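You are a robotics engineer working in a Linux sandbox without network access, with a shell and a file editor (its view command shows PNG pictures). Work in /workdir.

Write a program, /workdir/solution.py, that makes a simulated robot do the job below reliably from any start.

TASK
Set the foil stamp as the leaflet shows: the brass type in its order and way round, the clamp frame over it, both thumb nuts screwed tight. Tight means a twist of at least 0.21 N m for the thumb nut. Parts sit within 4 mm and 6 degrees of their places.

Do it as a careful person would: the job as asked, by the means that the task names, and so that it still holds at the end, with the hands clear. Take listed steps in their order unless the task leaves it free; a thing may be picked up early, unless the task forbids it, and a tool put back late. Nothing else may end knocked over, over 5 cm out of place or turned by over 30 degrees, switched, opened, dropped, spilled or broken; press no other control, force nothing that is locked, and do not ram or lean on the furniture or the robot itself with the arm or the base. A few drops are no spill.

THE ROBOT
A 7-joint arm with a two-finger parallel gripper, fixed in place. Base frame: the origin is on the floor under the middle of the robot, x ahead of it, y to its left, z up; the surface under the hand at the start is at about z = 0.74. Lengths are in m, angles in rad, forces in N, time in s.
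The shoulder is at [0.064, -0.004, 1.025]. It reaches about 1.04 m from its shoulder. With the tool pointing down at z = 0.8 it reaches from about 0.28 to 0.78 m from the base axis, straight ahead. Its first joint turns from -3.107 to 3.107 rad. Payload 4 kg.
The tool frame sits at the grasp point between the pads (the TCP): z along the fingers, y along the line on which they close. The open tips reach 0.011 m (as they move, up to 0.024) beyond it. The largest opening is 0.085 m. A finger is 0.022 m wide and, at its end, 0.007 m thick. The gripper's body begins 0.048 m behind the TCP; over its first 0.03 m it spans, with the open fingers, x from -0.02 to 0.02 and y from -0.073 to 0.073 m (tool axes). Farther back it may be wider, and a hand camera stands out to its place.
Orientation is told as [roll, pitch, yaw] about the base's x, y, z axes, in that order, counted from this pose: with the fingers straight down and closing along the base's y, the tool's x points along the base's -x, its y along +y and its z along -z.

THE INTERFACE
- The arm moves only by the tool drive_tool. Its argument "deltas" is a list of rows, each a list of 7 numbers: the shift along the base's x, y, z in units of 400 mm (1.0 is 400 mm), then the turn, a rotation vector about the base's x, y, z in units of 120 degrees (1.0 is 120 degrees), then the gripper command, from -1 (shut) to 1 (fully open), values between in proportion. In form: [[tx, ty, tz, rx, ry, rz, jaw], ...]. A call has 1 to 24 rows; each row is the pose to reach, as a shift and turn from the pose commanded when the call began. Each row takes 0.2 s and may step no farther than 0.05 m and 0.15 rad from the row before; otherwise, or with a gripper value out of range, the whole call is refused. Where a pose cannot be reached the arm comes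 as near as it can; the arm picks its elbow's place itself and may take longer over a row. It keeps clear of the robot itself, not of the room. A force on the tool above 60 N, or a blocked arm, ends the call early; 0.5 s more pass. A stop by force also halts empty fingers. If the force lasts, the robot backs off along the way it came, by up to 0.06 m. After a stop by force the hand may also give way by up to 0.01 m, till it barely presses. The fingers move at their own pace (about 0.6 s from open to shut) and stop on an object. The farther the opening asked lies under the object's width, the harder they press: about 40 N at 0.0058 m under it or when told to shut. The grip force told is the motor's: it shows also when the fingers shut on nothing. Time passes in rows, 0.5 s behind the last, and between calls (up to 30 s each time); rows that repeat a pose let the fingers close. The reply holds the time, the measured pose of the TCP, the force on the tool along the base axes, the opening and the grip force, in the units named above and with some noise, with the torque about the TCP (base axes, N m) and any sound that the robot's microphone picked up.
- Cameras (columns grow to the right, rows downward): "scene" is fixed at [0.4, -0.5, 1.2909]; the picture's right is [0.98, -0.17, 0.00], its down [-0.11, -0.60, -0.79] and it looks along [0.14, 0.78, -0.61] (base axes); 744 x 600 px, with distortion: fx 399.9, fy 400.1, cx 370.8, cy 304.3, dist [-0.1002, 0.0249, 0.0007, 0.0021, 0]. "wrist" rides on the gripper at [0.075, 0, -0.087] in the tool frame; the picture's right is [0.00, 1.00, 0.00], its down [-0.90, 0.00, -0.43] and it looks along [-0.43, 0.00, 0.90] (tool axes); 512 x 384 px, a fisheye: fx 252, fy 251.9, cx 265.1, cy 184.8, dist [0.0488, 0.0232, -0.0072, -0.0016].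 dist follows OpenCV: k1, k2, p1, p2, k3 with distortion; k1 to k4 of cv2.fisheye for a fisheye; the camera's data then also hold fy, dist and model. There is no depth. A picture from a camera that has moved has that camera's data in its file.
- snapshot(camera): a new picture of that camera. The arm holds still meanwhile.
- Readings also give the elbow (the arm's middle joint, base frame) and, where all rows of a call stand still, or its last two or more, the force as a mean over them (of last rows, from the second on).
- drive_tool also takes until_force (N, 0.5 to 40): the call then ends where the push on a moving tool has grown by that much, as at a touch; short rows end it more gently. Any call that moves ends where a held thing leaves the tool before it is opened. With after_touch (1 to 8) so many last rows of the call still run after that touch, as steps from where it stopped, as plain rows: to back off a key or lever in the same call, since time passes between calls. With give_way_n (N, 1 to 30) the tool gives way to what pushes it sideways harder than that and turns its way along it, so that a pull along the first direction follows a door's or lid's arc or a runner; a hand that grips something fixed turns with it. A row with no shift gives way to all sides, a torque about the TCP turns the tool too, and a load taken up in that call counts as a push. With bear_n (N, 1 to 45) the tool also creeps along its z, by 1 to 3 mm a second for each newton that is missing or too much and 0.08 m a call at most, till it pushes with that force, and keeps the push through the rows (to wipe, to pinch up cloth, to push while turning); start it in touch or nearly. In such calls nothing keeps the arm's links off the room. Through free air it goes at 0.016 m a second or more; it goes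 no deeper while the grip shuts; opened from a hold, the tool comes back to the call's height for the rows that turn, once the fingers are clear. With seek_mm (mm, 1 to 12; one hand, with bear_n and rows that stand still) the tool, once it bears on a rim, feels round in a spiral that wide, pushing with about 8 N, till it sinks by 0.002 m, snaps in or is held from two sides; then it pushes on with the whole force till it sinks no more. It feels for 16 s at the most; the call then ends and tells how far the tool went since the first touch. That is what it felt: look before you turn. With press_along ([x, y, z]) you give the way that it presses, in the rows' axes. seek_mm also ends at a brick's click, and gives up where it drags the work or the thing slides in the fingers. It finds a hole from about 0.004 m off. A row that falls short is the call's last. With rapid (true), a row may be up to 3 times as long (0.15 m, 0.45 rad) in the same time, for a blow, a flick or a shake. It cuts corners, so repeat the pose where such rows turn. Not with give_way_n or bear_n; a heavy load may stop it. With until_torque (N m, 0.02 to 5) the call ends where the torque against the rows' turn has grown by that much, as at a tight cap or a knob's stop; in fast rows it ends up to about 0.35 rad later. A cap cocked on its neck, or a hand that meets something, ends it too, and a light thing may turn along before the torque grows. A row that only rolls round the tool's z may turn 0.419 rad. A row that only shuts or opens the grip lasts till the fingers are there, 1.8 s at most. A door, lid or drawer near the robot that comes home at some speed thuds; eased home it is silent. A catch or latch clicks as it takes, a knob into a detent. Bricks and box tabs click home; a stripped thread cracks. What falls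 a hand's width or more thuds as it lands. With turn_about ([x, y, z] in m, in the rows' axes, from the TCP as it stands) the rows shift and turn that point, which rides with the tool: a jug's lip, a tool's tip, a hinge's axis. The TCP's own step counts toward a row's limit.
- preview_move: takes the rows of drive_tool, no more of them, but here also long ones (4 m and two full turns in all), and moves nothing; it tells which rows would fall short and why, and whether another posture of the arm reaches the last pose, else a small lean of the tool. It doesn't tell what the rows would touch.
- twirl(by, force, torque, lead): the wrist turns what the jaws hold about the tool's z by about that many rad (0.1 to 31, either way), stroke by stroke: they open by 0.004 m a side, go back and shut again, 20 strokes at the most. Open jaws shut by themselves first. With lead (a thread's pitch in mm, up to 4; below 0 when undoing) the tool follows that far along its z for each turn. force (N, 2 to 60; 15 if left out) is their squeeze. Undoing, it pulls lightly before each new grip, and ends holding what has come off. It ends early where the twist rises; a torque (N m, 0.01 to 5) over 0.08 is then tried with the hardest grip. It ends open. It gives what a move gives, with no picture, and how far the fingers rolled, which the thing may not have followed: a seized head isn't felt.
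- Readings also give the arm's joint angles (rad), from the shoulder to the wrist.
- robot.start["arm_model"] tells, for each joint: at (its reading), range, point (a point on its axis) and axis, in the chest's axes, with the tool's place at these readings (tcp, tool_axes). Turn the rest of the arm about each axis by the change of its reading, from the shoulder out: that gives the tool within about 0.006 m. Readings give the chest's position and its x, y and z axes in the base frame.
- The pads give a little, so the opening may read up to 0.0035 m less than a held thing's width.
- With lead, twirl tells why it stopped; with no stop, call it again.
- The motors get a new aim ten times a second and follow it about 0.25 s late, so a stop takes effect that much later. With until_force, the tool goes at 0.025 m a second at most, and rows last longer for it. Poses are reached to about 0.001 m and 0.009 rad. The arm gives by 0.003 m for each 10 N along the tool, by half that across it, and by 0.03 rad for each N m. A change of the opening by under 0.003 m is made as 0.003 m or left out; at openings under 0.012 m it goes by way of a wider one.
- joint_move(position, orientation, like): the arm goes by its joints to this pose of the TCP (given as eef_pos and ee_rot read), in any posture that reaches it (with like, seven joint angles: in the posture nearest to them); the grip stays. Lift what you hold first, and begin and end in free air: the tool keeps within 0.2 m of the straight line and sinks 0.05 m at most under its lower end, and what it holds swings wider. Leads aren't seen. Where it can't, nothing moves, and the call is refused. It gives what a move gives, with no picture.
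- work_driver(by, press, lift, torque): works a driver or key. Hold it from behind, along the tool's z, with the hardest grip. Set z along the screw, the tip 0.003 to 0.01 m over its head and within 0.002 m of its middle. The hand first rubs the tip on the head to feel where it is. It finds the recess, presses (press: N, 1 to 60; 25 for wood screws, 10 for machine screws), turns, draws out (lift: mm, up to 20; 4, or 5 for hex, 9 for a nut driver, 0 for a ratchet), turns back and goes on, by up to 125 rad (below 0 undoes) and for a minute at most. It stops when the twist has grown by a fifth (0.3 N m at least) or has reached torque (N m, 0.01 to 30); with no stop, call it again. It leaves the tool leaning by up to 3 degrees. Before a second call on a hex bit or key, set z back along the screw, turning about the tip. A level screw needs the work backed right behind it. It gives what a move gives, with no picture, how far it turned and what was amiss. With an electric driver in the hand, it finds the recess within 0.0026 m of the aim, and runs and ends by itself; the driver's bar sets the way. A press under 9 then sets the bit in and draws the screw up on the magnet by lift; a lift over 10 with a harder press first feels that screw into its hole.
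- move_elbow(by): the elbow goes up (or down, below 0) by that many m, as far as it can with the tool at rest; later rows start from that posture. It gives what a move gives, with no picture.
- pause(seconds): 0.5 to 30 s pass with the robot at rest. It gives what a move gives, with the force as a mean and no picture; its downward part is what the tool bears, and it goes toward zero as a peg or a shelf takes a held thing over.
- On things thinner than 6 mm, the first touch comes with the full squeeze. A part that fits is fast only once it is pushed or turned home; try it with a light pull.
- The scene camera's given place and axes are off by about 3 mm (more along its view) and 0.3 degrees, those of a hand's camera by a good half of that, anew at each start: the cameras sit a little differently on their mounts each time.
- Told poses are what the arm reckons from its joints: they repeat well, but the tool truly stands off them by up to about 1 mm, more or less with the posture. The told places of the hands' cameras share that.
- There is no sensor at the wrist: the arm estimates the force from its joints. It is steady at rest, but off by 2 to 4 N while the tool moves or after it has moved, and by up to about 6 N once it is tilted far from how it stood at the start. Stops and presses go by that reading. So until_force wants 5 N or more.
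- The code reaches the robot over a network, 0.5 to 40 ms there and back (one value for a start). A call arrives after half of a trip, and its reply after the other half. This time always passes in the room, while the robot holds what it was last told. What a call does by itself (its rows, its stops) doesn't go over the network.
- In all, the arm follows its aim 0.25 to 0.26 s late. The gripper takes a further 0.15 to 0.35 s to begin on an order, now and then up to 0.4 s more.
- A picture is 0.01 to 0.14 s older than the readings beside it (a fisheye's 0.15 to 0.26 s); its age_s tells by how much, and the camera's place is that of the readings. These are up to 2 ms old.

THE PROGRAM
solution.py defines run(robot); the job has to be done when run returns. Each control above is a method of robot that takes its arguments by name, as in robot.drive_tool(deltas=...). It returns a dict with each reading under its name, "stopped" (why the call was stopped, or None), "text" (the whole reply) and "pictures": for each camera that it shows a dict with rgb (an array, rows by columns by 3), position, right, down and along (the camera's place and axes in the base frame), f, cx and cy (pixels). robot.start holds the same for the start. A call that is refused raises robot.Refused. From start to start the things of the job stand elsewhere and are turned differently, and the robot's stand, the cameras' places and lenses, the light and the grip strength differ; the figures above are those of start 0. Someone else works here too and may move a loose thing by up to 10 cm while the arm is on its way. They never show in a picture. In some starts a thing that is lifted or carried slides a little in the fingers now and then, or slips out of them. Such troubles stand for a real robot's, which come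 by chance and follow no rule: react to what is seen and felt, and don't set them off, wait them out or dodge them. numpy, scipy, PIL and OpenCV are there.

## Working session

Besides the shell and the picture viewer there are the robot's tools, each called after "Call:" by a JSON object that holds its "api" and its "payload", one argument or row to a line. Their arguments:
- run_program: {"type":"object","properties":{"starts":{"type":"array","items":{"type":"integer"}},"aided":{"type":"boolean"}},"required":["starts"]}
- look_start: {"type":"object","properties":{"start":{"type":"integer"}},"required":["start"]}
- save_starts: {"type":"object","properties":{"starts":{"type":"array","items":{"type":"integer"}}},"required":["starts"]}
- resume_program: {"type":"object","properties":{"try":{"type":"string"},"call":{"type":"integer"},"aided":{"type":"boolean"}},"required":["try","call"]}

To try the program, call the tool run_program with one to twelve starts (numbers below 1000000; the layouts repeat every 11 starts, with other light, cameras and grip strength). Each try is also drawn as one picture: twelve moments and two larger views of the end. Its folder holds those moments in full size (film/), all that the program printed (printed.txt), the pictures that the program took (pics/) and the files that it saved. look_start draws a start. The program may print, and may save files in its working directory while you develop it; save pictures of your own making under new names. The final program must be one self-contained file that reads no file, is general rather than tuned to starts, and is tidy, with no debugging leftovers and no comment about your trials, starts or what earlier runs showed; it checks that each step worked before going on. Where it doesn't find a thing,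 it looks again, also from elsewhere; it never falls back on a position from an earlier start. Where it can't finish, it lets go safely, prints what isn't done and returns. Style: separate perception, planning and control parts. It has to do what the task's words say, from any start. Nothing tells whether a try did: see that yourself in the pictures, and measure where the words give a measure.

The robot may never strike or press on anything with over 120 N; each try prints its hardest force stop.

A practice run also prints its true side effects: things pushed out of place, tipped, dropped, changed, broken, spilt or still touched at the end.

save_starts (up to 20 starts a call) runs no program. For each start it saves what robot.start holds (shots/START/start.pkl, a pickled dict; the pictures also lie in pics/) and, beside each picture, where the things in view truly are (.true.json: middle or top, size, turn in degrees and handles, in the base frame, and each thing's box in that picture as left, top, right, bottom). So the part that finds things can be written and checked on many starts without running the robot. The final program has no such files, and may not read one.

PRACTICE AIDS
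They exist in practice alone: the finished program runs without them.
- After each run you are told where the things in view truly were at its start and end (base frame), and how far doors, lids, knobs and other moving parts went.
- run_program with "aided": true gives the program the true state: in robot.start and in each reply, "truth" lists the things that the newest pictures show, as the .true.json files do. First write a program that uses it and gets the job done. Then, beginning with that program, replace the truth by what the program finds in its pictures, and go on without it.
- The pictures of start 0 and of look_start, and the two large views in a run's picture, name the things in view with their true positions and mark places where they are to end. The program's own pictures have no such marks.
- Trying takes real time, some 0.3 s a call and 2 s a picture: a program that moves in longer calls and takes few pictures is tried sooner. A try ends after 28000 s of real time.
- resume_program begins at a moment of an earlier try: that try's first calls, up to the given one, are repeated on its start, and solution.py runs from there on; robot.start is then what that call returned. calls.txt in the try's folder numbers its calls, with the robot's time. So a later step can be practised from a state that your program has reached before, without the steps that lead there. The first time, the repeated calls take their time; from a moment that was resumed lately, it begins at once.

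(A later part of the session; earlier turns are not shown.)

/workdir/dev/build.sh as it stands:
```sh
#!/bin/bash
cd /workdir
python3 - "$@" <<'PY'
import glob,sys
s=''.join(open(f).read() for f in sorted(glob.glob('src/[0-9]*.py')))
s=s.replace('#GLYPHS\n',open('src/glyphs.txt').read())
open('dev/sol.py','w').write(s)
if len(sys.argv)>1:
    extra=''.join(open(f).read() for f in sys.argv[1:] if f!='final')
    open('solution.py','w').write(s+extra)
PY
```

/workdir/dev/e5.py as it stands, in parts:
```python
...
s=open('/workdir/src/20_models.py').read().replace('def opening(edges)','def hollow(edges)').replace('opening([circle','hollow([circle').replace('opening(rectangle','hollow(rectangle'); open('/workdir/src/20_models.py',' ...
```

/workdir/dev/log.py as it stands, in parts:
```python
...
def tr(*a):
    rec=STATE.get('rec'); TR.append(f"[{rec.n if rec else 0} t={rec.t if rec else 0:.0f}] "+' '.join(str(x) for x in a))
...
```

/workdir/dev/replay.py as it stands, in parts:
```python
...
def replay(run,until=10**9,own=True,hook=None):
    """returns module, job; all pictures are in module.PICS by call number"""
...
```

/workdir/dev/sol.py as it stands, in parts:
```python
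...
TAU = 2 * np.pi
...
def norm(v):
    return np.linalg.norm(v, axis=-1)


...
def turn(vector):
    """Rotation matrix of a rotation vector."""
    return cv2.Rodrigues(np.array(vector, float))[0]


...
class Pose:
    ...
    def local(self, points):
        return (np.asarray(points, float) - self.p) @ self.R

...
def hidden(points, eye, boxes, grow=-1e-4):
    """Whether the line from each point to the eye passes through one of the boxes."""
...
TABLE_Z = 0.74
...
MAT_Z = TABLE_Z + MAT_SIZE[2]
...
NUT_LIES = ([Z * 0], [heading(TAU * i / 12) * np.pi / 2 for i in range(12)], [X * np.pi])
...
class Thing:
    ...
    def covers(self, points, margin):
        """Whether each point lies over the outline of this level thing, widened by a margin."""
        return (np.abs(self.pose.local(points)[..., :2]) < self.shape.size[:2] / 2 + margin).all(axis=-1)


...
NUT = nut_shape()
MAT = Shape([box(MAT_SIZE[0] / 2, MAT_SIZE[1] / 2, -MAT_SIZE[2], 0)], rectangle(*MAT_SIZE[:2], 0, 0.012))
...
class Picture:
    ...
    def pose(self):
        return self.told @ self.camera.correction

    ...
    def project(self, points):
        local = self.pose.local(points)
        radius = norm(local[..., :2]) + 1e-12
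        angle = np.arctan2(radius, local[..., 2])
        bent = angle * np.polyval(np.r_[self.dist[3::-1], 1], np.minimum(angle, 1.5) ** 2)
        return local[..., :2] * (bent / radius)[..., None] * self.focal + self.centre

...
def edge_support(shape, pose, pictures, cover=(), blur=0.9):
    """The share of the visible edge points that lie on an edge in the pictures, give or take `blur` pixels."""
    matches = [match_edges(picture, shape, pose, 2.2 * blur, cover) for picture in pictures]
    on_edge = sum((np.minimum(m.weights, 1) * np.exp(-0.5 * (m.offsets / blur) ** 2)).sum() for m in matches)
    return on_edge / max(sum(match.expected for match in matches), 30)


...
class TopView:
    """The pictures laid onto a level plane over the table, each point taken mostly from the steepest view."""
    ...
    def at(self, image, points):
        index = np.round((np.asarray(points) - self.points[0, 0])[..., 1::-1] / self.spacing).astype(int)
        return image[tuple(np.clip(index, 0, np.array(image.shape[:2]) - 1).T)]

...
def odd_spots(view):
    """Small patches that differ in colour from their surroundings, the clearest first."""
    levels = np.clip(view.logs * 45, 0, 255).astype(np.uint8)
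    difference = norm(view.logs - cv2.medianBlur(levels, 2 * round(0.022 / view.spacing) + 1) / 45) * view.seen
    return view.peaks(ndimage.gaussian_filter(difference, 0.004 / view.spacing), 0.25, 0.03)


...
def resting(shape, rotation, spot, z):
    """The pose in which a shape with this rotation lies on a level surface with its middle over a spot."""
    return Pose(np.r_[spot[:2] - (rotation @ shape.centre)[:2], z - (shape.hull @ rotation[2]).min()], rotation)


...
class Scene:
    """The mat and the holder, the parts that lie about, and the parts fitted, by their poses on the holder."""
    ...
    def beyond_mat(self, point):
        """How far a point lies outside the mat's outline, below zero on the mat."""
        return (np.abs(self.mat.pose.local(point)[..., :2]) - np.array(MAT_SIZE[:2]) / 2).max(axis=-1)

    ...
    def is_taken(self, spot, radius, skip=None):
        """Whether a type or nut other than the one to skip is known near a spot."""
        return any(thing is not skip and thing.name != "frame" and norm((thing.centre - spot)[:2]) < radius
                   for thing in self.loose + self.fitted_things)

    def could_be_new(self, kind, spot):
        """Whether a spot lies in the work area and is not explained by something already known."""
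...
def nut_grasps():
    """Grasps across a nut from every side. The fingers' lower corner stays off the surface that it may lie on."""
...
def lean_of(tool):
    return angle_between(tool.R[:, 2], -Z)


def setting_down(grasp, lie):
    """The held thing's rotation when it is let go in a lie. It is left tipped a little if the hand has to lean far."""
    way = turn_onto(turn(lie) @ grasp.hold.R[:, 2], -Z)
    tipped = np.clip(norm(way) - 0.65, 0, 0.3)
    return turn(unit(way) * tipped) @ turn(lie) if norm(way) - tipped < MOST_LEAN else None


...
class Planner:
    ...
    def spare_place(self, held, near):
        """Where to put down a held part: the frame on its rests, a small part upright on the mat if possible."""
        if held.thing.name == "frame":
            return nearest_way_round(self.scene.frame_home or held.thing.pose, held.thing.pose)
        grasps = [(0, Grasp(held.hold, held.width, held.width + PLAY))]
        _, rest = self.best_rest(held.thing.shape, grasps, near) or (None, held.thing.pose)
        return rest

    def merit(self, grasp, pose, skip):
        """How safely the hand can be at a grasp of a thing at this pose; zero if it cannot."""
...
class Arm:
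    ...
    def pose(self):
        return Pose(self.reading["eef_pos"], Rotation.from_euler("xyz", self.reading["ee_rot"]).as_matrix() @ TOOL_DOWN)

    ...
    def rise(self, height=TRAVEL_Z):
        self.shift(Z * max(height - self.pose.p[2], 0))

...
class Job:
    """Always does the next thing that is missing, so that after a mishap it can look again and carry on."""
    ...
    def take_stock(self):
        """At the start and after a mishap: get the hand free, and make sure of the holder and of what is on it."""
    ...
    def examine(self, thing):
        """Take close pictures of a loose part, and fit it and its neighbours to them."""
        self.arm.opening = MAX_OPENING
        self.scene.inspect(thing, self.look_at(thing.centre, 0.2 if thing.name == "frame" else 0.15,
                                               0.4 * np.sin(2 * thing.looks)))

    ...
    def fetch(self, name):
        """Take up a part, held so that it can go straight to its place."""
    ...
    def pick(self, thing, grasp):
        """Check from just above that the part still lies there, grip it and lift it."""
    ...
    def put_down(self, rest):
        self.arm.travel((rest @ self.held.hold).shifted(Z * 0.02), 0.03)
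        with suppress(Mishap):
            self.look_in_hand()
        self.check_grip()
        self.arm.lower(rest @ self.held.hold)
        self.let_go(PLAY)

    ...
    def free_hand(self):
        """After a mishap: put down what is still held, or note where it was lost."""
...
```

```bash
cd /workdir && python3 - <<'E'
import sys
sys.path.insert(0,'/workdir/dev'); from ed import sub
sub('40_', "- MAT.size[:2] / 2) < 0.016", "- MAT.size[:2] / 2) < 0.025")
E
cat > dev/chaos3.py <<'E'

# ---- development only: stand nuts on their rims somewhere, forget them, and fetch them again ----
def _rim_run(j):
    a=j.arm; s=j.scene; pl=j.planner
    r=np.random.default_rng(int(a.robot.start['pictures']['wrist']['cx']*1000))
    j.take_stock()
    for rnd in range(2):
      try:
        done=0
        for k in range(8):
            nuts=[t for t in s.loose if t.name=='nut' and not t.is_on_side and (t.sure or t.looks<3)]
            if not nuts: break
            t=nuts[0]
            if not t.sure: j.examine(t); continue
            picks=sorted([(pl.merit(g,t.pose,t)+150*d-3*abs(lean_of(t.pose@g.hold)-.75),g) for d,g in nut_grasps() if pl.merit(g,t.pose,t)>0 and lean_of(t.pose@g.hold)>.6],key=lambda x:-x[0])
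            plan=None
            for tries in range(300):
                g=picks[r.integers(min(6,len(picks)))][1]
                lies=[l for l in NUT_LIES[1] if setting_down(g,l) is not None and norm(setting_down(g,l)-turn(l))<.25 and abs((turn(l)@g.hold.R[:,1])[2])<.1]
                # closing axis must be level; it cannot be when the nut is gripped across and stands on its rim, unless across is level
                if not lies: continue
                l=lies[r.integers(len(lies))]
                spot=s.mat.pose((r.uniform(-.45,.45),r.uniform(-.26,.12),0))
                b=s.beyond_mat(spot)
                if -.03<b<.04 or any(x.covers(spot,.04) for x in [s.holder]+s.frames) or s.is_taken(spot,.06,t) or not .36<norm(spot[:2])<.68: continue
                rest=resting(NUT,turn(Z*r.uniform(0,TAU))@setting_down(g,l),spot,MAT_Z if b<0 else TABLE_Z)
                if pl.merit(g,rest,t)>0: plan=g,rest; break
            if plan is None: tr('CHAOS no plan'); break
            if j.pick(t,plan[0]):
                j.put_down(plan[1]); tr('CHAOS rim',plan[1](NUT.centre)*1e3,'beyond',round(b,3))
        s.loose=[t for t in s.loose if t.name!='nut']
        for k in range(2):
            keep=[t for t in s.loose if t.name=='nut' and t.sure and not t.is_on_side]
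            s.loose=[t for t in s.loose if t not in keep]
            hid=[t.centre for t in keep]
            STATE['hid']=hid
            j.fetch('nut'); tr('CHAOS fetched')
            j.put_down(pl.spare_place(j.held,a.pose.p)); j.examine(s.loose[-1])
        STATE['hid']=[]
      except Mishap as e:
        tr('CHAOS mishap',e); j.free_hand(); a.rise()
    a.rise(.95)
_like=Scene.likeliest
def _likeliest(s,name):
    hid=[t for t in s.loose if t.name=='nut' and any(norm((t.centre-h)[:2])<.02 for h in STATE.get('hid',[]))]
    s.loose=[t for t in s.loose if t not in hid]
    r=_like(s,name); s.loose+=hid
    return r
Scene.likeliest=_likeliest
Job.run=_rim_run
E
dev/build.sh final dev/log.py dev/chaos3.py && ./py -c "import solution"
```

```text
(no output)
```

Call:
{"api": "run_program", "payload": {
  "starts": [300,301,302,303],
  "aided": true
}}

```text
start 300: the program ran to its end; ended at 87 s after 53 calls; force stops 0; side effects: none; picture: runs/032_start300/film.png
truly, at the start (base frame, m): brass heart type middle [0.734, 0.222, 0.76], turned 178.0 degrees; brass y type middle [0.755, 0.335, 0.76], turned -18.0 degrees; brass r type middle [0.677, -0.224, 0.76], turned 94.0 degrees; brass e type middle [0.423, 0.271, 0.752], turned -104.0 degrees; brass k type middle [0.675, -0.171, 0.76], turned 24.0 degrees; brass a type middle [0.748, -0.039, 0.76], turned -13.0 degrees; brass b type middle [0.629, 0.431, 0.76], turned -179.0 degrees; clamp frame middle [0.537, 0.1, 0.758], turned -90.0 degrees; thumb nut middle [0.511, -0.075, 0.754], turned 170.0 degrees; thumb nut middle [0.468, -0.199, 0.752], turned -41.0 degrees; type work board middle [0.622, 0.1, 0.748], turned -90.0 degrees; type holder middle [0.642, 0.1, 0.763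], turned -90.0 degrees
truly, at the end (base frame, m): brass heart type middle [0.734, 0.222, 0.76], turned 178.0 degrees; brass r type middle [0.677, -0.224, 0.76], turned 94.0 degrees; brass e type middle [0.423, 0.271, 0.752], turned -104.0 degrees; brass k type middle [0.675, -0.171, 0.76], turned 24.0 degrees; brass a type middle [0.748, -0.039, 0.76], turned -13.0 degrees; brass b type middle [0.629, 0.431, 0.76], turned -179.0 degrees; clamp frame middle [0.537, 0.1, 0.758], turned -90.0 degrees; thumb nut middle [0.511, -0.075, 0.754], turned 170.0 degrees; thumb nut middle [0.468, -0.199, 0.752], turned -41.0 degrees; type work board middle [0.622, 0.1, 0.748], turned -90.0 degrees; type holder middle [0.642, 0.1, 0.763], turned -90.0 degrees; foil stamp leaflet middle [0.89, 0.05, 0.873], turned -90.0 degrees
Traceback (most recent call last):
  File "solution.py", line 2108, in run
    STATE['job']=job=Job(rec); job.run()
                               ~~~~~~~^^
  File "solution.py", line 2135, in _rim_run
    lies=[l for l in NUT_LIES[1] if setting_down(g,l) is not None and norm(setting_down(g,l)-turn(l))<.25 and abs((turn(l)@g.hold.R[:,1])[2])<.1]
                                                                      ^^^^^^^^^^^^^^^^^^^^^^^^^^^^^^^^^^^
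ValueError: The truth value of an array with more than one element is ambiguous. Use a.any() or a.all()

start 301: the program ran to its end; ended at 92 s after 53 calls; force stops 0; side effects: none; picture: runs/032_start301/film.png
truly, at the start (base frame, m): brass heart type middle [0.735, 0.199, 0.76], turned 162.0 degrees; brass y type middle [0.598, 0.368, 0.76], turned 91.0 degrees; brass r type middle [0.621, -0.264, 0.76], turned 170.0 degrees; brass e type middle [0.552, 0.413, 0.756], turned -141.0 degrees; brass k type middle [0.581, -0.187, 0.76], turned 107.0 degrees; brass a type middle [0.746, -0.095, 0.76], turned -121.0 degrees; brass b type middle [0.714, 0.342, 0.76], turned -148.0 degrees; clamp frame middle [0.537, 0.05, 0.758], turned -90.0 degrees; thumb nut middle [0.554, -0.284, 0.754], turned 2.0 degrees; thumb nut middle [0.386, -0.165, 0.746], turned 73.0 degrees; type work board middle [0.622, 0.05, 0.748], turned -90.0 degrees; type holder middle [0.642, 0.05, 0.763], turned -90.0 degrees
truly, at the end (base frame, m): brass heart type middle [0.735, 0.199, 0.76], turned 162.0 degrees; brass y type middle [0.598, 0.368, 0.76], turned 91.0 degrees; brass r type middle [0.621, -0.264, 0.76], turned 170.0 degrees; brass e type middle [0.552, 0.413, 0.756], turned -141.0 degrees; brass k type middle [0.581, -0.187, 0.76], turned 107.0 degrees; brass b type middle [0.714, 0.342, 0.76], turned -148.0 degrees; clamp frame middle [0.537, 0.05, 0.758], turned -90.0 degrees; thumb nut middle [0.554, -0.284, 0.754], turned 2.0 degrees; thumb nut middle [0.386, -0.165, 0.746], turned 73.0 degrees; type work board middle [0.622, 0.05, 0.748], turned -90.0 degrees; type holder middle [0.642, 0.05, 0.763], turned -90.0 degrees
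Traceback (most recent call last):
  File "solution.py", line 2108, in run
    STATE['job']=job=Job(rec); job.run()
                               ~~~~~~~^^
  File "solution.py", line 2135, in _rim_run
    lies=[l for l in NUT_LIES[1] if setting_down(g,l) is not None and norm(setting_down(g,l)-turn(l))<.25 and abs((turn(l)@g.hold.R[:,1])[2])<.1]
                                                                      ^^^^^^^^^^^^^^^^^^^^^^^^^^^^^^^^^^^
ValueError: The truth value of an array with more than one element is ambiguous. Use a.any() or a.all()

start 302: the program ran to its end; ended at 83 s after 51 calls; force stops 0; side effects: none; picture: runs/032_start302/film.png
truly, at the start (base frame, m): brass heart type middle [0.597, 0.089, 0.76], turned -149.0 degrees; brass y type middle [0.626, 0.228, 0.76], turned 14.0 degrees; brass r type middle [0.612, -0.359, 0.76], turned -18.0 degrees; brass e type middle [0.55, 0.283, 0.752], turned -125.0 degrees; brass k type middle [0.736, -0.367, 0.76], turned -7.0 degrees; brass a type middle [0.727, -0.07, 0.76], turned 163.0 degrees; brass b type middle [0.719, 0.277, 0.75], turned 86.0 degrees; clamp frame middle [0.537, -0.1, 0.758], turned -90.0 degrees; thumb nut middle [0.543, -0.492, 0.746], turned 123.0 degrees; thumb nut middle [0.507, -0.44, 0.754], turned -16.0 degrees; type work board middle [0.622, -0.1, 0.748], turned -90.0 degrees; type holder middle [0.642, -0.1, 0.763], turned -90.0 degrees
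truly, at the end (base frame, m): brass heart type middle [0.597, 0.089, 0.76], turned -149.0 degrees; brass y type middle [0.626, 0.228, 0.76], turned 14.0 degrees; brass r type middle [0.612, -0.359, 0.76], turned -18.0 degrees; brass e type middle [0.55, 0.283, 0.752], turned -125.0 degrees; brass k type middle [0.736, -0.367, 0.76], turned -7.0 degrees; brass a type middle [0.727, -0.07, 0.76], turned 163.0 degrees; brass b type middle [0.719, 0.277, 0.75], turned 86.0 degrees; clamp frame middle [0.537, -0.1, 0.758], turned -90.0 degrees; thumb nut middle [0.543, -0.492, 0.746], turned 123.0 degrees; thumb nut middle [0.507, -0.44, 0.754], turned -16.0 degrees; type work board middle [0.622, -0.1, 0.748], turned -90.0 degrees; type holder middle [0.642, -0.1, 0.763], turned -90.0 degrees
Traceback (most recent call last):
  File "solution.py", line 2108, in run
    STATE['job']=job=Job(rec); job.run()
                               ~~~~~~~^^
  File "solution.py", line 2135, in _rim_run
    lies=[l for l in NUT_LIES[1] if setting_down(g,l) is not None and norm(setting_down(g,l)-turn(l))<.25 and abs((turn(l)@g.hold.R[:,1])[2])<.1]
                                                                      ^^^^^^^^^^^^^^^^^^^^^^^^^^^^^^^^^^^
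ValueError: The truth value of an array with more than one element is ambiguous. Use a.any() or a.all()

start 303: the program ran to its end; ended at 86 s after 52 calls; force stops 0; side effects: none; picture: runs/032_start303/film.png
truly, at the start (base frame, m): brass heart type middle [0.739, 0.231, 0.76], turned 101.0 degrees; brass y type middle [0.741, 0.366, 0.76], turned -9.0 degrees; brass r type middle [0.746, -0.192, 0.76], turned 162.0 degrees; brass e type middle [0.602, 0.34, 0.76], turned -90.0 degrees; brass k type middle [0.788, -0.245, 0.76], turned -159.0 degrees; brass a type middle [0.699, -0.126, 0.76], turned 180.0 degrees; brass b type middle [0.629, 0.378, 0.76], turned 71.0 degrees; clamp frame middle [0.587, 0.05, 0.758], turned -90.0 degrees; thumb nut middle [0.62, -0.335, 0.746], turned -79.0 degrees; thumb nut middle [0.537, -0.18, 0.754], turned -135.0 degrees
truly, at the end (base frame, m): brass heart type middle [0.739, 0.231, 0.76], turned 101.0 degrees; brass y type middle [0.741, 0.366, 0.76], turned -9.0 degrees; brass r type middle [0.746, -0.192, 0.76], turned 162.0 degrees; brass e type middle [0.602, 0.34, 0.76], turned -90.0 degrees; brass k type middle [0.788, -0.245, 0.76], turned -159.0 degrees; brass a type middle [0.699, -0.126, 0.76], turned 180.0 degrees; brass b type middle [0.629, 0.378, 0.76], turned 71.0 degrees; clamp frame middle [0.587, 0.05, 0.758], turned -90.0 degrees; thumb nut middle [0.62, -0.335, 0.746], turned -79.0 degrees; thumb nut middle [0.537, -0.18, 0.754], turned -135.0 degrees; type work board middle [0.672, 0.05, 0.748], turned -90.0 degrees; type holder middle [0.692, 0.05, 0.763], turned -90.0 degrees
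Traceback (most recent call last):
  File "solution.py", line 2108, in run
    STATE['job']=job=Job(rec); job.run()
                               ~~~~~~~^^
  File "solution.py", line 2135, in _rim_run
    lies=[l for l in NUT_LIES[1] if setting_down(g,l) is not None and norm(setting_down(g,l)-turn(l))<.25 and abs((turn(l)@g.hold.R[:,1])[2])<.1]
                                                                      ^^^^^^^^^^^^^^^^^^^^^^^^^^^^^^^^^^^
ValueError: The truth value of an array with more than one element is ambiguous. Use a.any() or a.all()
```

```bash
cd /workdir && sed -i 's/norm(setting_down(g,l)-turn(l))<.25/np.linalg.norm(setting_down(g,l)-turn(l))<.35/' dev/chaos3.py && dev/build.sh final dev/log.py dev/chaos3.py && cat > dev/q1.py <<'E'
from solution import *
n=0
for d,g in nut_grasps():
    if .6<lean_of(g.hold)<.96:
        lies=[l for l in NUT_LIES[1] if setting_down(g,l) is not None and np.linalg.norm(setting_down(g,l)-turn(l))<.35 and abs((turn(l)@g.hold.R[:,1])[2])<.1]
        n+=bool(lies)
print(n)
E
./py dev/q1.py
```

```text
96
```

Call:
{"api": "run_program", "payload": {
  "starts": [300,302],
  "aided": true
}}

```text
start 300: the program ran to its end; ended at 457 s after 288 calls; force stops 0; side effects: none; picture: runs/033_start300/film.png
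truly, at the start (base frame, m): brass heart type middle [0.734, 0.222, 0.76], turned 178.0 degrees; brass y type middle [0.755, 0.335, 0.76], turned -18.0 degrees; brass r type middle [0.677, -0.224, 0.76], turned 94.0 degrees; brass e type middle [0.423, 0.271, 0.752], turned -104.0 degrees; brass k type middle [0.675, -0.171, 0.76], turned 24.0 degrees; brass a type middle [0.748, -0.039, 0.76], turned -13.0 degrees; brass b type middle [0.629, 0.431, 0.76], turned -179.0 degrees; clamp frame middle [0.537, 0.1, 0.758], turned -90.0 degrees; thumb nut middle [0.511, -0.075, 0.754], turned 170.0 degrees; thumb nut middle [0.468, -0.199, 0.752], turned -41.0 degrees; type work board middle [0.622, 0.1, 0.748], turned -90.0 degrees; type holder middle [0.642, 0.1, 0.763], turned -90.0 degrees
truly, at the end (base frame, m): brass heart type middle [0.734, 0.222, 0.76], turned 178.0 degrees; brass y type middle [0.755, 0.335, 0.76], turned -18.0 degrees; brass r type middle [0.677, -0.224, 0.76], turned 94.0 degrees; brass e type middle [0.423, 0.271, 0.752], turned -104.0 degrees; brass k type middle [0.675, -0.171, 0.76], turned 24.0 degrees; brass a type middle [0.748, -0.039, 0.76], turned -13.0 degrees; brass b type middle [0.629, 0.431, 0.76], turned -179.0 degrees; clamp frame middle [0.537, 0.1, 0.758], turned -90.0 degrees; thumb nut middle [0.523, -0.142, 0.754], turned -14.0 degrees; thumb nut middle [0.438, 0.498, 0.754], turned -65.0 degrees; type holder middle [0.642, 0.1, 0.763], turned -90.0 degrees; type work board middle [0.622, 0.1, 0.748], turned -90.0 degrees; foil stamp leaflet middle [0.89, 0.05, 0.873], turned -90.0 degrees

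start 302: the program ran to its end; ended at 354 s after 238 calls; force stops 0; side effects: none; picture: runs/033_start302/film.png
truly, at the start (base frame, m): brass heart type middle [0.597, 0.089, 0.76], turned -149.0 degrees; brass y type middle [0.626, 0.228, 0.76], turned 14.0 degrees; brass r type middle [0.612, -0.359, 0.76], turned -18.0 degrees; brass e type middle [0.55, 0.283, 0.752], turned -125.0 degrees; brass k type middle [0.736, -0.367, 0.76], turned -7.0 degrees; brass a type middle [0.727, -0.07, 0.76], turned 163.0 degrees; brass b type middle [0.719, 0.277, 0.75], turned 86.0 degrees; clamp frame middle [0.537, -0.1, 0.758], turned -90.0 degrees; thumb nut middle [0.543, -0.492, 0.746], turned 123.0 degrees; thumb nut middle [0.507, -0.44, 0.754], turned -16.0 degrees; type work board middle [0.622, -0.1, 0.748], turned -90.0 degrees; type holder middle [0.642, -0.1, 0.763], turned -90.0 degrees
truly, at the end (base frame, m): brass heart type middle [0.597, 0.089, 0.76], turned -149.0 degrees; brass y type middle [0.626, 0.228, 0.76], turned 14.0 degrees; brass r type middle [0.612, -0.359, 0.76], turned -18.0 degrees; brass e type middle [0.55, 0.283, 0.752], turned -125.0 degrees; brass k type middle [0.736, -0.367, 0.76], turned -7.0 degrees; brass a type middle [0.727, -0.07, 0.76], turned 163.0 degrees; brass b type middle [0.719, 0.277, 0.75], turned 86.0 degrees; clamp frame middle [0.537, -0.1, 0.758], turned -90.0 degrees; thumb nut middle [0.523, -0.299, 0.754], turned -108.0 degrees; thumb nut middle [0.523, 0.22, 0.754], turned 45.0 degrees; type work board middle [0.622, -0.1, 0.748], turned -90.0 degrees; type holder middle [0.642, -0.1, 0.763], turned -90.0 degrees; yellow t-shirt middle [0.451, 0.609, 0.77], its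 own corners (two of the hem, then the upper outer ends) [[0.421, 0.597, 0.751], [0.446, 0.592, 0.741], [0.511, 0.524, 0.741], [0.427, 0.71, 0.742]], the middle of its top edge [0.497, 0.627, 0.742], 22% lying open
```

```bash
cd /workdir && for s in 300 302; do echo == $s; grep -E "CHAOS|search|examine|MISHAP|put_down|confirm|cpu" runs/033_start$s/trace.txt | cut -c1-260; done
```

```text
== 300
[53 t=88] examine nut?(512,-73) -> nut(511,-75) err[-0.2  0.3  0.2] yaw0.0 tilt0/0
[58 t=99] confirm nut True d[0.0 0.1 0.0]r[0.0 -0.0 0.0] sup 0.89 err[-0.2  0.4  0.2] yaw0.0 tilt0/0
[66 t=109] MISHAP travel the arm was stopped on its way (stopped in row 1: the held thing left the tool; the commanded pose is now the measured one)
[66 t=109] CHAOS mishap the arm was stopped on its way (stopped in row 1: the held thing left the tool; the commanded pose is now the measured one)
[81 t=128] examine nut?(464,-199) -> nut(467,-199,t46) err[-0.6  0.3  1.1] yaw0.0 tilt46/46
[85 t=134] confirm nut True d[-0.1 -0.3 -0.4]r[0.1 0.2 0.0] sup 0.78 err[-0.4  0.   0.7] yaw0.0 tilt46/46
[99 t=154] put_down at [442.58 500.87 753.33] tilt 90
[99 t=154] CHAOS rim [436.93 498.32 753.33] beyond 0.05
[103 t=160] confirm nut True d[-0.0 -0.6 -0.0]r[0.0 -0.0 -0.0] sup 0.93 err[-0.9 -0.1  0.2] yaw0.0 tilt0/0
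[118 t=180] put_down at [ 518.13 -134.6   761.22] tilt 82
[118 t=180] CHAOS rim [ 521.14 -139.96  762.05] beyond -0.049
[132 t=204] search frame(537,100) A?(748,-38) R?(677,-222) E?(428,272) K?(676,-171) B?(629,430) nut?(520,-149) nut?(746,320,t90) nut?(728,236,t90) nut?(742,202,t90)
[142 t=224] examine nut?(520,-149) -> GONE err[ 3.  -4.  -7.8] yaw0.0 tilt0/90 | frame(537,100) A?(748,-38) R?(677,-222) E?(428,272) K?(676,-171) B?(629,430) nut?(746,320,t90) nut?(728,236,t90) nut?(742,202,t90)
[151 t=238] examine nut?(746,320,t90) -> nut?(746,320,t90) err[ 308.  -178.     7.3] yaw0.0 tilt90/90 | frame(537,100) A?(748,-38) R?(677,-222) E?(428,272) K?(676,-171) B?(629,430) nut?(746,320,t90) nut?(728,236,t90) nut?(742,202,t90) Y(755,335)
[160 t=252] examine nut?(728,236,t90) -> nut?(728,236,t90) err[ 290.  -262.     7.3] yaw0.0 tilt90/90 | frame(537,100) A?(748,-38) R?(677,-222) E?(428,272) K?(676,-171) B?(629,430) nut?(746,320,t90) nut?(728,236,t90) nut?(742,202,t90) Y(755,335)
[169 t=267] examine nut?(742,202,t90) -> nut?(742,202,t90) err[225.  347.   -0.7] yaw0.0 tilt90/90 | frame(537,100) A?(748,-38) R?(677,-222) E?(428,272) K?(676,-171) B?(629,430) nut?(746,320,t90) nut?(728,236,t90) nut?(742,202,t90) Y(755,335)
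[178 t=281] examine nut?(746,320,t90) -> nut?(746,320,t90) err[ 308.  -178.     7.3] yaw0.0 tilt90/90 | frame(537,100) A?(748,-38) R?(677,-222) E?(428,272) K?(676,-171) B?(629,430) nut?(746,320,t90) nut?(728,236,t90) nut?(742,202,t90) Y(755,335)
[187 t=294] examine nut?(728,236,t90) -> nut?(728,236,t90) err[ 290.  -262.     7.3] yaw0.0 tilt90/90 | frame(537,100) A?(748,-38) R?(677,-222) E?(428,272) K?(676,-171) B?(629,430) nut?(746,320,t90) nut?(728,236,t90) nut(726,213,t89) Y(755,335)
[191 t=303] confirm nut False d[0.0 0.0 0.0]r[0.0 0.0 0.0] sup 0.21 err[ 288.3 -285.5    5.6] yaw0.0 tilt90/90
[200 t=317] examine nut?(726,213,t89) -> nut?(726,213,t89) err[ 288.3 -285.5    5.6] yaw0.0 tilt90/90 | frame(537,100) A?(748,-38) R?(677,-222) E?(428,272) K?(676,-171) B?(629,430) nut?(746,320,t90) nut?(728,236,t90) nut?(726,213,t89) Y(755,335)
[215 t=349] search frame(537,100) brass?(752,334) heart?(737,222) A?(750,-38) K?(676,-170) R?(670,-224) E?(424,270) nut?(515,-148,t90) nut?(603,198,t90) nut?(791,-166,t90)
[224 t=367] examine nut?(515,-148,t90) -> nut(517,-145,t89) err[ 0.2  0.1 -0.6] yaw0.0 tilt90/90
[227 t=372] confirm nut True d[-0.3 0.2 -0.1]r[-0.0 -0.0 -0.0] sup 0.64 err[-0.2 -0.1 -0.4] yaw0.0 tilt90/90
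[242 t=392] put_down at [ 523.14 -140.17  749.57] tilt 17
[252 t=407] examine nut?(522,-141,t16) -> nut(524,-139) err[-0.4 -0.1  0.2] yaw0.0 tilt0/0
[255 t=412] confirm nut True d[0.0 0.1 0.0]r[0.0 0.0 -0.0] sup 0.86 err[-0.4 -0.1  0.2] yaw0.0 tilt0/0
[261 t=417] CHAOS fetched
[268 t=425] put_down at [ 522.23 -141.76  748.  ] tilt 0
[277 t=438] examine nut?(523,-142) -> nut(523,-142) err[0.1 0.1 0.2] yaw0.0 tilt0/0
[286 t=452] examine nut?(603,198,t90) -> nut(618,184,t83) err[ 95.4 325.6  -0.9] yaw0.0 tilt83/0
[286 t=452] MISHAP restage there is no safe way to grip a part
[286 t=452] CHAOS mishap there is no safe way to grip a part
[288 t=457] cpu 39
== 302
[51 t=82] examine nut?(508,-440) -> nut(508,-439) err[0.7 0.6 0.2] yaw0.0 tilt0/0
[54 t=88] confirm nut True d[-0.1 -1.7 0.0]r[0.0 0.0 -0.0] sup 0.92 err[ 0.7 -1.1  0.2] yaw0.0 tilt0/0
[69 t=109] put_down at [433.98 306.28 752.8 ] tilt 82
[69 t=109] CHAOS rim [436.51 300.68 753.64] beyond 0.05
[73 t=117] confirm nut True d[0.2 0.1 0.0]r[0.0 -0.0 -0.0] sup 0.86 err[0.7 0.4 0.2] yaw0.0 tilt0/0
[80 t=126] MISHAP travel the arm was stopped on its way (stopped in row 13: the held thing left the tool; the commanded pose is now the measured one)
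[80 t=126] CHAOS mishap the arm was stopped on its way (stopped in row 13: the held thing left the tool; the commanded pose is now the measured one)
[93 t=144] examine nut?(466,-312) -> nut(459,-313,t90) err[1.1 0.5 0.5] yaw0.0 tilt90/90
[107 t=164] search frame(537,-99) K?(736,-361) A?(728,-72) heart?(597,89) brass?(718,278) Y?(625,232) E?(552,284) R?(613,-356) nut?(468,-312,t90) nut?(452,296,t90) nut?(742,250,t90)
[118 t=185] examine nut?(468,-312,t90) -> nut(459,-314,t90) err[1.1 0.2 0.5] yaw0.0 tilt90/90
[122 t=194] confirm nut True d[-0.2 -0.1 0.1]r[-0.0 -0.0 -0.0] sup 0.80 err[1.  0.4 0.5] yaw0.0 tilt90/90
[138 t=218] put_down at [ 521.92 -300.84  749.57] tilt 17
[148 t=233] examine nut?(523,-300,t16) -> nut(522,-302) err[1.  0.1 0.2] yaw0.0 tilt0/0
[151 t=236] confirm nut True d[0.4 -0.0 0.0]r[-0.0 -0.0 0.0] sup 0.89 err[1.3 0.1 0.2] yaw0.0 tilt0/0
[157 t=241] CHAOS fetched
[165 t=255] put_down at [ 522.84 -299.26  748.  ] tilt 0
[174 t=266] examine nut?(523,-299) -> nut(524,-299) err[0.5 0.1 0.2] yaw0.0 tilt0/0
[185 t=283] examine nut?(452,296,t90) -> nut(437,299,t90) err[0.3 0.8 0.1] yaw0.0 tilt90/90
[188 t=288] confirm nut True d[0.0 0.1 0.1]r[-0.1 -0.1 -0.0] sup 0.85 err[0.3 0.8 0.2] yaw0.0 tilt90/90
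[203 t=306] put_down at [521.14 221.66 749.57] tilt 17
[212 t=320] examine nut?(523,221,t17) -> nut(522,222) err[0.6 0.3 0.2] yaw0.0 tilt0/0
[215 t=325] confirm nut True d[0.2 0.0 0.0]r[0.0 0.0 0.0] sup 0.86 err[0.8 0.3 0.2] yaw0.0 tilt0/0
[221 t=330] CHAOS fetched
[228 t=338] put_down at [522.72 220.74 748.  ] tilt 0
[237 t=351] examine nut?(523,220) -> nut(523,220) err[0.5 0.2 0.2] yaw0.0 tilt0/0
[238 t=354] cpu 24
```

```bash
cd /workdir && cat dev/replay.py dev/clean.py; cat dev/n10.py; sed -n 1,183p src/30_camera.py
```

```text
import pickle, cv2, numpy as np, sys, glob, os, types
def load_code(run=None):
    src=open(f'{run}/solution.py').read() if run else open('/workdir/dev/sol.py').read()+open('/workdir/dev/log.py').read()
    m=types.ModuleType('S'); sys.modules['S']=m; exec(compile(src,'S.py','exec'),m.__dict__); m.STATE['replay']=1; return m
class Stop(BaseException): pass
class Fake:
    class Refused(Exception): pass
    def __init__(s,run,until=10**9):
        s.run=run; s.log=pickle.load(open(run+'/log.pkl','rb')); s.i=0; s.until=until
        s.files=sorted(glob.glob(run+'/pics/*_wrist.png'),key=lambda f:int(os.path.basename(f).split('_')[0])); s.k=0; s.start=s.fill(s.log[0][2])
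    def fill(s,r):
        if r['pictures']:
            r=dict(r); r['pictures']={'wrist':{**r['pictures']['wrist'],'rgb':cv2.imread(s.files[s.k])[...,::-1]}}; s.k+=1
        return r
    def __getattr__(s,name):
        def f(**k):
            s.i+=1
            if s.i>s.until or s.i>=len(s.log): raise Stop('end')
            n,kk,r=s.log[s.i]
            if n!=name: raise Stop(f'diverged at {s.i}: {name} vs {n}')
            if isinstance(r,str): raise s.Refused(r)
            return s.fill(r)
        return f
def replay(run,until=10**9,own=True,hook=None):
    """returns module, job; all pictures are in module.PICS by call number"""
    m=load_code(run if own else None); m.PICS={}
    f=m.Arm.picture
    def picture(a):
        p=f(a); m.PICS[m.STATE['rec'].n]=p; return p
    m.Arm.picture=picture
    if hook: hook(m)
    try: m.run(Fake(run,until))
    except Stop as e: m.tr(e)
    return m,m.STATE['job']
from first import *
import json
MOUNT=load(0)[0].mounts[0]
class Run:
    def __init__(s,run):
        s.files={int(os.path.basename(f).split('_')[0]):f for f in glob.glob(f'/workdir/runs/{run}/pics/*_wrist.png')}; s.ns=sorted(s.files); s.cam=HandCamera()
        P=[s.pic(n) for n in s.ns[1:12]]; s.scene=sc=Scene(); sc.find_fixtures(P[:5]); sc.calibrate(s.cam,P[5:]); sc.find_frame(P)
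    def told(s,n):
        d=json.load(open(s.files[n][:-3]+'json')); return d,Pose(d['position'],np.array([d['right'],d['down'],d['along']]).T)
    def pic(s,n,gap=.085):
        d,t=s.told(n); u,_,vt=np.linalg.svd(t.R); t.R=u@vt
        return s.cam.picture({**d,'rgb':cv2.imread(s.files[n])[...,::-1]},t@MOUNT.inverse(),gap)
    def finish(s):
        sc=s.scene; sc.loose=[]; sc.fitted=[Thing(l,TYPES[l],type_place(l)) for l in WORD]+[Thing('frame',FRAME,Pose(Z*.013)),Thing('nut',NUT,Pose((STUD_X,0,NUT_SEAT)))]
def crop(p,pt,label,r=40,k=2.5):
    u,v=p.project(np.array(pt)); im=cv2.getRectSubPix(np.clip(p.rgb,0,255).astype(np.uint8)[...,::-1].copy(),(2*r,2*r),(float(u),float(v))); im=cv2.resize(im,None,fx=k,fy=k,interpolation=cv2.INTER_CUBIC)
    cv2.putText(im,str(label),(3,14),0,.5,(0,0,255),1); return im
def sheet(ims,w=7):
    while len(ims)%w: ims.append(ims[0]*0)
    cv2.imwrite('/tmp/m.png',np.vstack([np.hstack(ims[i:i+w]) for i in range(0,len(ims),w)]))
from dump import *
import vis,sys
rows=[]
for f in sys.argv[1:]:
    sc,name,t,groups,run=pickle.load(open('/tmp/drops/'+f+'.pkl','rb')); row=[]
    for p in groups[0]:
        c=p.project(np.array(t['centre'])); o=np.round(c).astype(int)-60
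        def crop(im): return cv2.resize(cv2.copyMakeBorder(im,99,99,99,99,0)[o[1]+99:o[1]+219,o[0]+99:o[0]+219],None,fx=2,fy=2,interpolation=cv2.INTER_CUBIC)
        row.append(vis.gam(np.clip(crop(p.rgb),0,255),.7)); b=BrassPatch(p,np.array(t['centre']),sc.fitted_things)
        row.append(np.clip(crop(np.dstack([is_brass(p.logs)*255.,b.mask*255.,b.clear*120.])),0,255).astype(np.uint8))
    rows.append(np.hstack(row))
cv2.imwrite('/tmp/n1.png',np.vstack(rows)[...,::-1])
# ======================================================================================================
# Perception
# ======================================================================================================

class HandCamera:
    """Where the hand's camera sits: as the robot tells it, and the correction found by calibration."""

    def __init__(self):
        self.correction = Pose()
        self.mounts = []

    def picture(self, data, tool, opening):
        u, _, vt = np.linalg.svd(np.array([data["right"], data["down"], data["along"]], float).T)
        told = Pose(data["position"], u @ vt)
        self.mounts.append(tool.inverse() @ told)
        first = self.mounts[0]
        mount = first.stepped(np.median([first.step_to(other) for other in self.mounts], axis=0))
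        return Picture(data, told, told @ mount.inverse(), opening, self)

    @property
    def mount(self):
        return self.mounts[0] @ self.correction


class Picture:
    """One fisheye picture, with the places of camera and tool at which it was taken."""

    def __init__(self, data, told, tool, opening, camera):
        self.told, self.tool, self.opening, self.camera = told, tool, opening, camera
        self.focal = np.array([data["f"], data.get("fy", data["f"])])
        self.centre = np.array([data["cx"], data["cy"]])
        self.dist = np.array(data["dist"], float)
        self.rgb = np.asarray(data["rgb"], np.float32)
        self.grey = self.rgb @ np.float32([0.45, 0.45, 0.1])
        # Logarithms of the colours, balanced so that the brightest quarter of the picture is grey.
        self.logs = np.log(cv2.GaussianBlur(self.rgb, (0, 0), 0.9) + 6)
        bright = np.median(self.logs[self.grey >= np.percentile(self.grey, 75)], axis=0)
        self.logs -= bright - bright.mean()

    @property
    def pose(self):
        return self.told @ self.camera.correction

    @property
    def eye(self):
        return self.pose.p

    def project(self, points):
        local = self.pose.local(points)
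        radius = norm(local[..., :2]) + 1e-12
        angle = np.arctan2(radius, local[..., 2])
        bent = angle * np.polyval(np.r_[self.dist[3::-1], 1], np.minimum(angle, 1.5) ** 2)
        return local[..., :2] * (bent / radius)[..., None] * self.focal + self.centre

    def sees(self, points, grow=0.002, cover=()):
        """Whether each point is in the picture, and neither behind the fingers nor behind the things that cover."""
        pixels = self.project(points)
        size = np.array(self.rgb.shape[1::-1])
        seen = ((pixels > 3) & (pixels < size - 4)).all(axis=1) & (norm(pixels - self.centre) < 0.535 * size[0])
        seen[seen] = ~hidden(self.tool.local(points[seen]), self.tool.local(self.eye),
                             finger_boxes(self.opening), grow)
        for thing in cover:
            seen[seen] = ~hidden(thing.pose.local(points[seen]), thing.pose.local(self.eye), thing.shape.boxes,
                                 max(grow / 2, 0.001))
        return seen

    def sample(self, image, points):
        """Values of an image of this picture at a two-dimensional array of points."""
        return cv2.remap(image, self.project(points).astype(np.float32), None, cv2.INTER_LINEAR)


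def plane_grid(pose, half_x, half_y, spacing):
    """Points on the x-y plane of a pose; columns run along its x, rows along its y."""
    xs, ys = (np.arange(-round(half / spacing), round(half / spacing) + 1) * spacing for half in (half_x, half_y))
    return pose(np.stack([*np.meshgrid(xs, ys), np.zeros((len(ys), len(xs)))], axis=-1))


# ---- Fitting a shape's edges to pictures -------------------------------------------------------------

@dataclass
class EdgeMatch:
    """Edge points found in a picture: pixels moved per metre of shift, and pixels to the seen edge."""
    points: np.ndarray
    slopes: np.ndarray
    offsets: np.ndarray
    weights: np.ndarray
    expected: int


def match_edges(picture, shape, pose, reach, cover=()):
    """Look across each visible edge, up to `reach` pixels, for the step in colour."""
    eye = pose.local(picture.eye)
    facing = unit(eye - shape.points)[:, 2] > 0.2
    points = pose(shape.points)
    visible = np.where(shape.is_marking, facing, ~hidden(shape.points, eye, shape.boxes))
    visible &= picture.sees(points, 0.0007, cover)
    points, marking = points[visible], shape.is_marking[visible]
    if not len(points):
        return EdgeMatch(points, points, np.zeros(0), np.zeros(0), 0)
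    pixels = picture.project(points)
    motion = np.stack([(picture.project(points + 1e-5 * axis) - pixels) / 1e-5 for axis in (X, Y, Z)], axis=2)
    along = unit(np.einsum("nij,nj->ni", motion, shape.tangents[visible] @ pose.R.T))
    across = np.c_[along[:, 1], -along[:, 0]]

    steps = np.arange(-reach - 2, reach + 2.01, 0.25)
    lines = pixels[:, None] + steps[None, :, None] * across[:, None]
    profile = np.mean([cv2.remap(picture.rgb, (lines + side * along[:, None]).astype(np.float32), None, cv2.INTER_CUBIC)
                       for side in (-0.8, 0, 0.8)], axis=0)
    change = 4 * ndimage.gaussian_filter1d(profile, 2.5, axis=1, order=1)
    strength = np.where(marking[:, None], change.sum(axis=2) / np.sqrt(3), norm(change))
    inner = strength[:, 1:-1]
    peaks = (inner >= strength[:, :-2]) & (inner > strength[:, 2:]) & (np.abs(steps[1:-1]) <= reach)
    merit = peaks * np.sqrt(np.maximum(inner, 0)) * np.exp(-0.5 * (steps[1:-1] / (0.8 * reach)) ** 2)
    rows, best = np.arange(len(points)), merit.argmax(axis=1) + 1
    before, peak, after = (strength[rows, best + i] for i in (-1, 0, 1))
    offsets = steps[best] + 0.125 * (before - after) / np.minimum(before - 2 * peak + after, -1e-6)
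    found = (merit.max(axis=1) > 0) & (peak > 2.5)
    weights = np.clip(peak / 9, 0, 1) * np.where(marking, 2.0, 1.0)
    return EdgeMatch(points[found], np.einsum("ni,nij->nj", across, motion)[found], offsets[found], weights[found],
                     len(points))


def pose_jacobian(match, pose):
    slopes = match.slopes @ pose.R
    return np.c_[slopes, np.cross(pose.local(match.points), slopes)]


def robust_step(jacobian, offsets, weights, scale, stiffness, pull):
    """The step that best explains the offsets, outliers aside, against springs that draw it towards `pull`."""
    step = np.zeros(jacobian.shape[1])
    for width in (4 * scale, 2 * scale, scale, scale, scale):
        weighted = jacobian.T * (weights / (1 + ((offsets - jacobian @ step) / width) ** 2))
        step = np.linalg.solve(weighted @ jacobian + np.diag(stiffness), weighted @ offsets + stiffness * pull)
    return step


FREE = (0.01, 0.01, 0.01, 0.5, 0.5, 0.5)
LEVEL = (0.01, 0.01, 0.01, 1e-5, 1e-5, 0.5)
ON_PLANE = (0.01, 0.01, 1e-6, 1e-5, 1e-5, 0.5)
ALONG_ROW = (0.01, 0.01, 0.003, 0.002, 0.05, 0.5)


def refine(shape, pose, pictures, reaches=(4, 3, 2, 1.5), slack=FREE, cover=(), axes=Pose()):
    """Fit a pose to the pictures. `slack` is how freely it moves along and about `axes`, which ride with it."""
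    start = riding = pose @ axes
    for reach in reaches:
        matches = [match_edges(picture, shape, riding @ axes.inverse(), reach, cover) for picture in pictures]
        riding = riding.stepped(robust_step(
            np.vstack([pose_jacobian(match, riding) for match in matches]),
            np.concatenate([match.offsets for match in matches]),
            np.concatenate([match.weights for match in matches]),
            max(0.4, reach / 5), 1 / np.square(slack), riding.step_to(start)))
    return riding @ axes.inverse()


def edge_support(shape, pose, pictures, cover=(), blur=0.9):
    """The share of the visible edge points that lie on an edge in the pictures, give or take `blur` pixels."""
    matches = [match_edges(picture, shape, pose, 2.2 * blur, cover) for picture in pictures]
    on_edge = sum((np.minimum(m.weights, 1) * np.exp(-0.5 * (m.offsets / blur) ** 2)).sum() for m in matches)
    return on_edge / max(sum(match.expected for match in matches), 30)


def refine_around(shape, pose, pictures, shifts, slack, cover=()):
    """The best supported of the fits that begin at these shifts along the shape's x and y, with its support."""
    fits = [refine(shape, pose @ Pose((x, y, 0)), pictures, (6, 4, 3, 1.5), slack, cover)
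            for x, y in itertools.product(shifts, repeat=2)]
    return best_of((edge_support(shape, fit, pictures, cover), fit) for fit in fits)


def calibrate(camera, shape, pose, pictures):
    """Fit the camera's correction together with the place of a level thing of known height. Returns both, scored."""
    slack, camera.correction = np.r_[[0.003] * 3, [0.002] * 3, ON_PLANE], Pose()
    for reach in (12, 8, 5, 3, 2, 2):
        matches = [match_edges(picture, shape, pose, reach) for picture in pictures]
        jacobian = np.vstack([np.c_[-pose_jacobian(match, picture.pose), pose_jacobian(match, pose)]
                              for match, picture in zip(matches, pictures)])
        step = robust_step(jacobian, np.concatenate([match.offsets for match in matches]),
                           0.1 * np.concatenate([match.weights for match in matches]), max(0.5, reach / 5),
                           1 / slack ** 2, np.r_[camera.correction.step_to(Pose()), np.zeros(6)])
        camera.correction, pose = camera.correction.stepped(step[:6]), pose.stepped(step[6:]).levelled()
    return edge_support(shape, pose, pictures), (camera.correction, pose)
```

```bash
cd /workdir && cat > dev/q2.py <<'E'
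from replay import *
import sys,pickle
out=[]
for run in sys.argv[1:]:
    calls=[]
    def hook(m):
        f=m.fit_nut
        def g(pics,spot,ground):
            r=f(pics,spot,ground); calls.append((m.STATE['rec'].n,pics,spot,ground,r,m.STATE['rec'].truth)); return r
        m.fit_nut=g
    m,job=replay('runs/'+run,hook=hook)
    ims=[]
    for n,pics,spot,ground,r,truth in calls:
        e=min([np.linalg.norm(r.centre-t['centre']) for t in truth if 'nut' in t['name']]+[1])
        sup=[m.edge_support(m.NUT,r.pose,[p]) for p in pics]
        if r.pose.tilt>1:
            print(run,n,np.round(r.centre*1e3),'tilt',round(np.degrees(r.pose.tilt)),'err',round(e*1e3,1),'sup',np.round(sup,2),round(m.edge_support(m.NUT,r.pose,pics),2),'even',ground.even,'dz',round((r.pose(m.NUT.hull)[:,2].min()-ground.z)*1e3,1))
            if np.mean(sup)>.45:
              for p in pics[:3]:
                u,v=p.project(r.centre); im=cv2.getRectSubPix(np.clip(p.rgb,0,255).astype(np.uint8)[...,::-1].copy(),(100,100),(float(u),float(v))); im=cv2.resize(im,None,fx=2,fy=2,interpolation=cv2.INTER_CUBIC)
                pts=r.pose(m.NUT.points[~m.hidden(m.NUT.points,r.pose.local(p.eye),m.NUT.boxes)])
                for q in (p.project(pts)-(u,v))*2+99.5: im[int(q[1]),int(q[0])]=(0,0,255)
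                cv2.putText(im,f'{n} e{e*1e3:.0f}',(3,14),0,.5,(0,255,0),1); out.append(im)
while len(out)%6: out.append(out[0]*0)
cv2.imwrite('/tmp/m.png',np.vstack([np.hstack(out[i:i+6]) for i in range(0,len(out),6)]))
E
./py dev/q2.py 033_start300 033_start302
```

```text
033_start300 151 [749. 338. 761.] tilt 93 err 349.7 sup [0.43 0.55 0.42] 0.47 even True dz -0.3
033_start300 160 [735. 218. 760.] tilt 80 err 408.4 sup [0.3  0.66 0.28] 0.43 even True dz -1.7
033_start300 160 [732. 217. 760.] tilt 94 err 406.8 sup [0.5  0.39 0.34] 0.41 even True dz -1.2
033_start300 169 [736. 228. 760.] tilt 93 err 401.8 sup [0.42 0.55 0.4 ] 0.44 even True dz -1.5
033_start300 169 [740. 204. 762.] tilt 81 err 414.1 sup [0.38 0.38 0.45] 0.41 even True dz 0.3
033_start300 178 [760. 339. 762.] tilt 85 err 358.7 sup [0.34 0.51 0.54] 0.47 even True dz 0.2
033_start300 187 [727. 223. 760.] tilt 85 err 399.2 sup [0.39 0.42 0.4 ] 0.4 even True dz -1.8
033_start300 187 [726. 213. 760.] tilt 90 err 405.8 sup [0.64 0.35 0.59] 0.54 even True dz -1.7
033_start300 200 [727. 224. 762.] tilt 92 err 398.2 sup [0.42 0.51 0.62] 0.52 even True dz 0.0
033_start300 224 [ 517. -145.  761.] tilt 90 err 0.6 sup [0.78 0.7  0.65] 0.72 even True dz 0.1
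033_start300 286 [618. 184. 753.] tilt 83 err 339.3 sup [0.69 0.61 0.38] 0.57 even False dz -8.6
033_start302 93 [ 459. -313.  754.] tilt 90 err 1.3 sup [0.82 0.77 0.65] 0.76 even False dz 1.1
033_start302 118 [ 459. -314.  755.] tilt 90 err 1.2 sup [0.8  0.73 0.77] 0.77 even False dz 1.2
033_start302 185 [437. 299. 754.] tilt 90 err 0.9 sup [0.86 0.74 0.75] 0.78 even True dz 0.7
```

```bash
cd /workdir && cat > dev/q3.py <<'E'
from replay import *
import sys,pickle
out=[]
for run in sys.argv[1:]:
    def hook(m):
        f=m.Scene.note_odd_spots
        def g(s,pics):
            view=m.TopView(pics,m.MAT_Z+m.NUT_RADIUS)
            levels = np.clip(view.logs * 45, 0, 255).astype(np.uint8)
            d = m.norm(view.logs - cv2.medianBlur(levels, 2 * round(0.022 / view.spacing) + 1) / 45) * view.seen
            d=m.ndimage.gaussian_filter(d,.004/view.spacing)
            sp=m.odd_spots(view)
            print(run,m.STATE['rec'].n,[(int(p[0]*1e3),int(p[1]*1e3),round(float(view.at(d,p)),2)) for p in sp if s.could_be_new('nut',p) and not any(t.covers(p,.008) for t in [s.holder]+s.frame_rests+s.frames)][:16], 'true',round(float(view.at(d,np.array([.437,.498,0]))),2))
            im=np.clip(np.exp(view.logs)*view.seen[...,None],0,255).astype(np.uint8)[...,::-1]
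            out.append(cv2.resize(np.vstack([cv2.transpose(im)]),(1020,510)))
            f(s,pics)
        m.Scene.note_odd_spots=g
    m,job=replay('runs/'+run,hook=hook)
cv2.imwrite('/tmp/m.png',np.vstack(out))
E
./py dev/q3.py 033_start300
```

```text
033_start300 132 [(746, 320, 1.3), (728, 236, 1.06), (742, 202, 0.97), (458, 468, 0.76), (488, 438, 0.68), (486, -248, 0.51), (530, 680, 0.35), (730, -270, 0.25)] true 0.23
033_start300 215 [(514, -148, 0.68), (602, 198, 0.54), (750, -246, 0.51), (474, -246, 0.49), (790, -166, 0.28)] true 0.0
```

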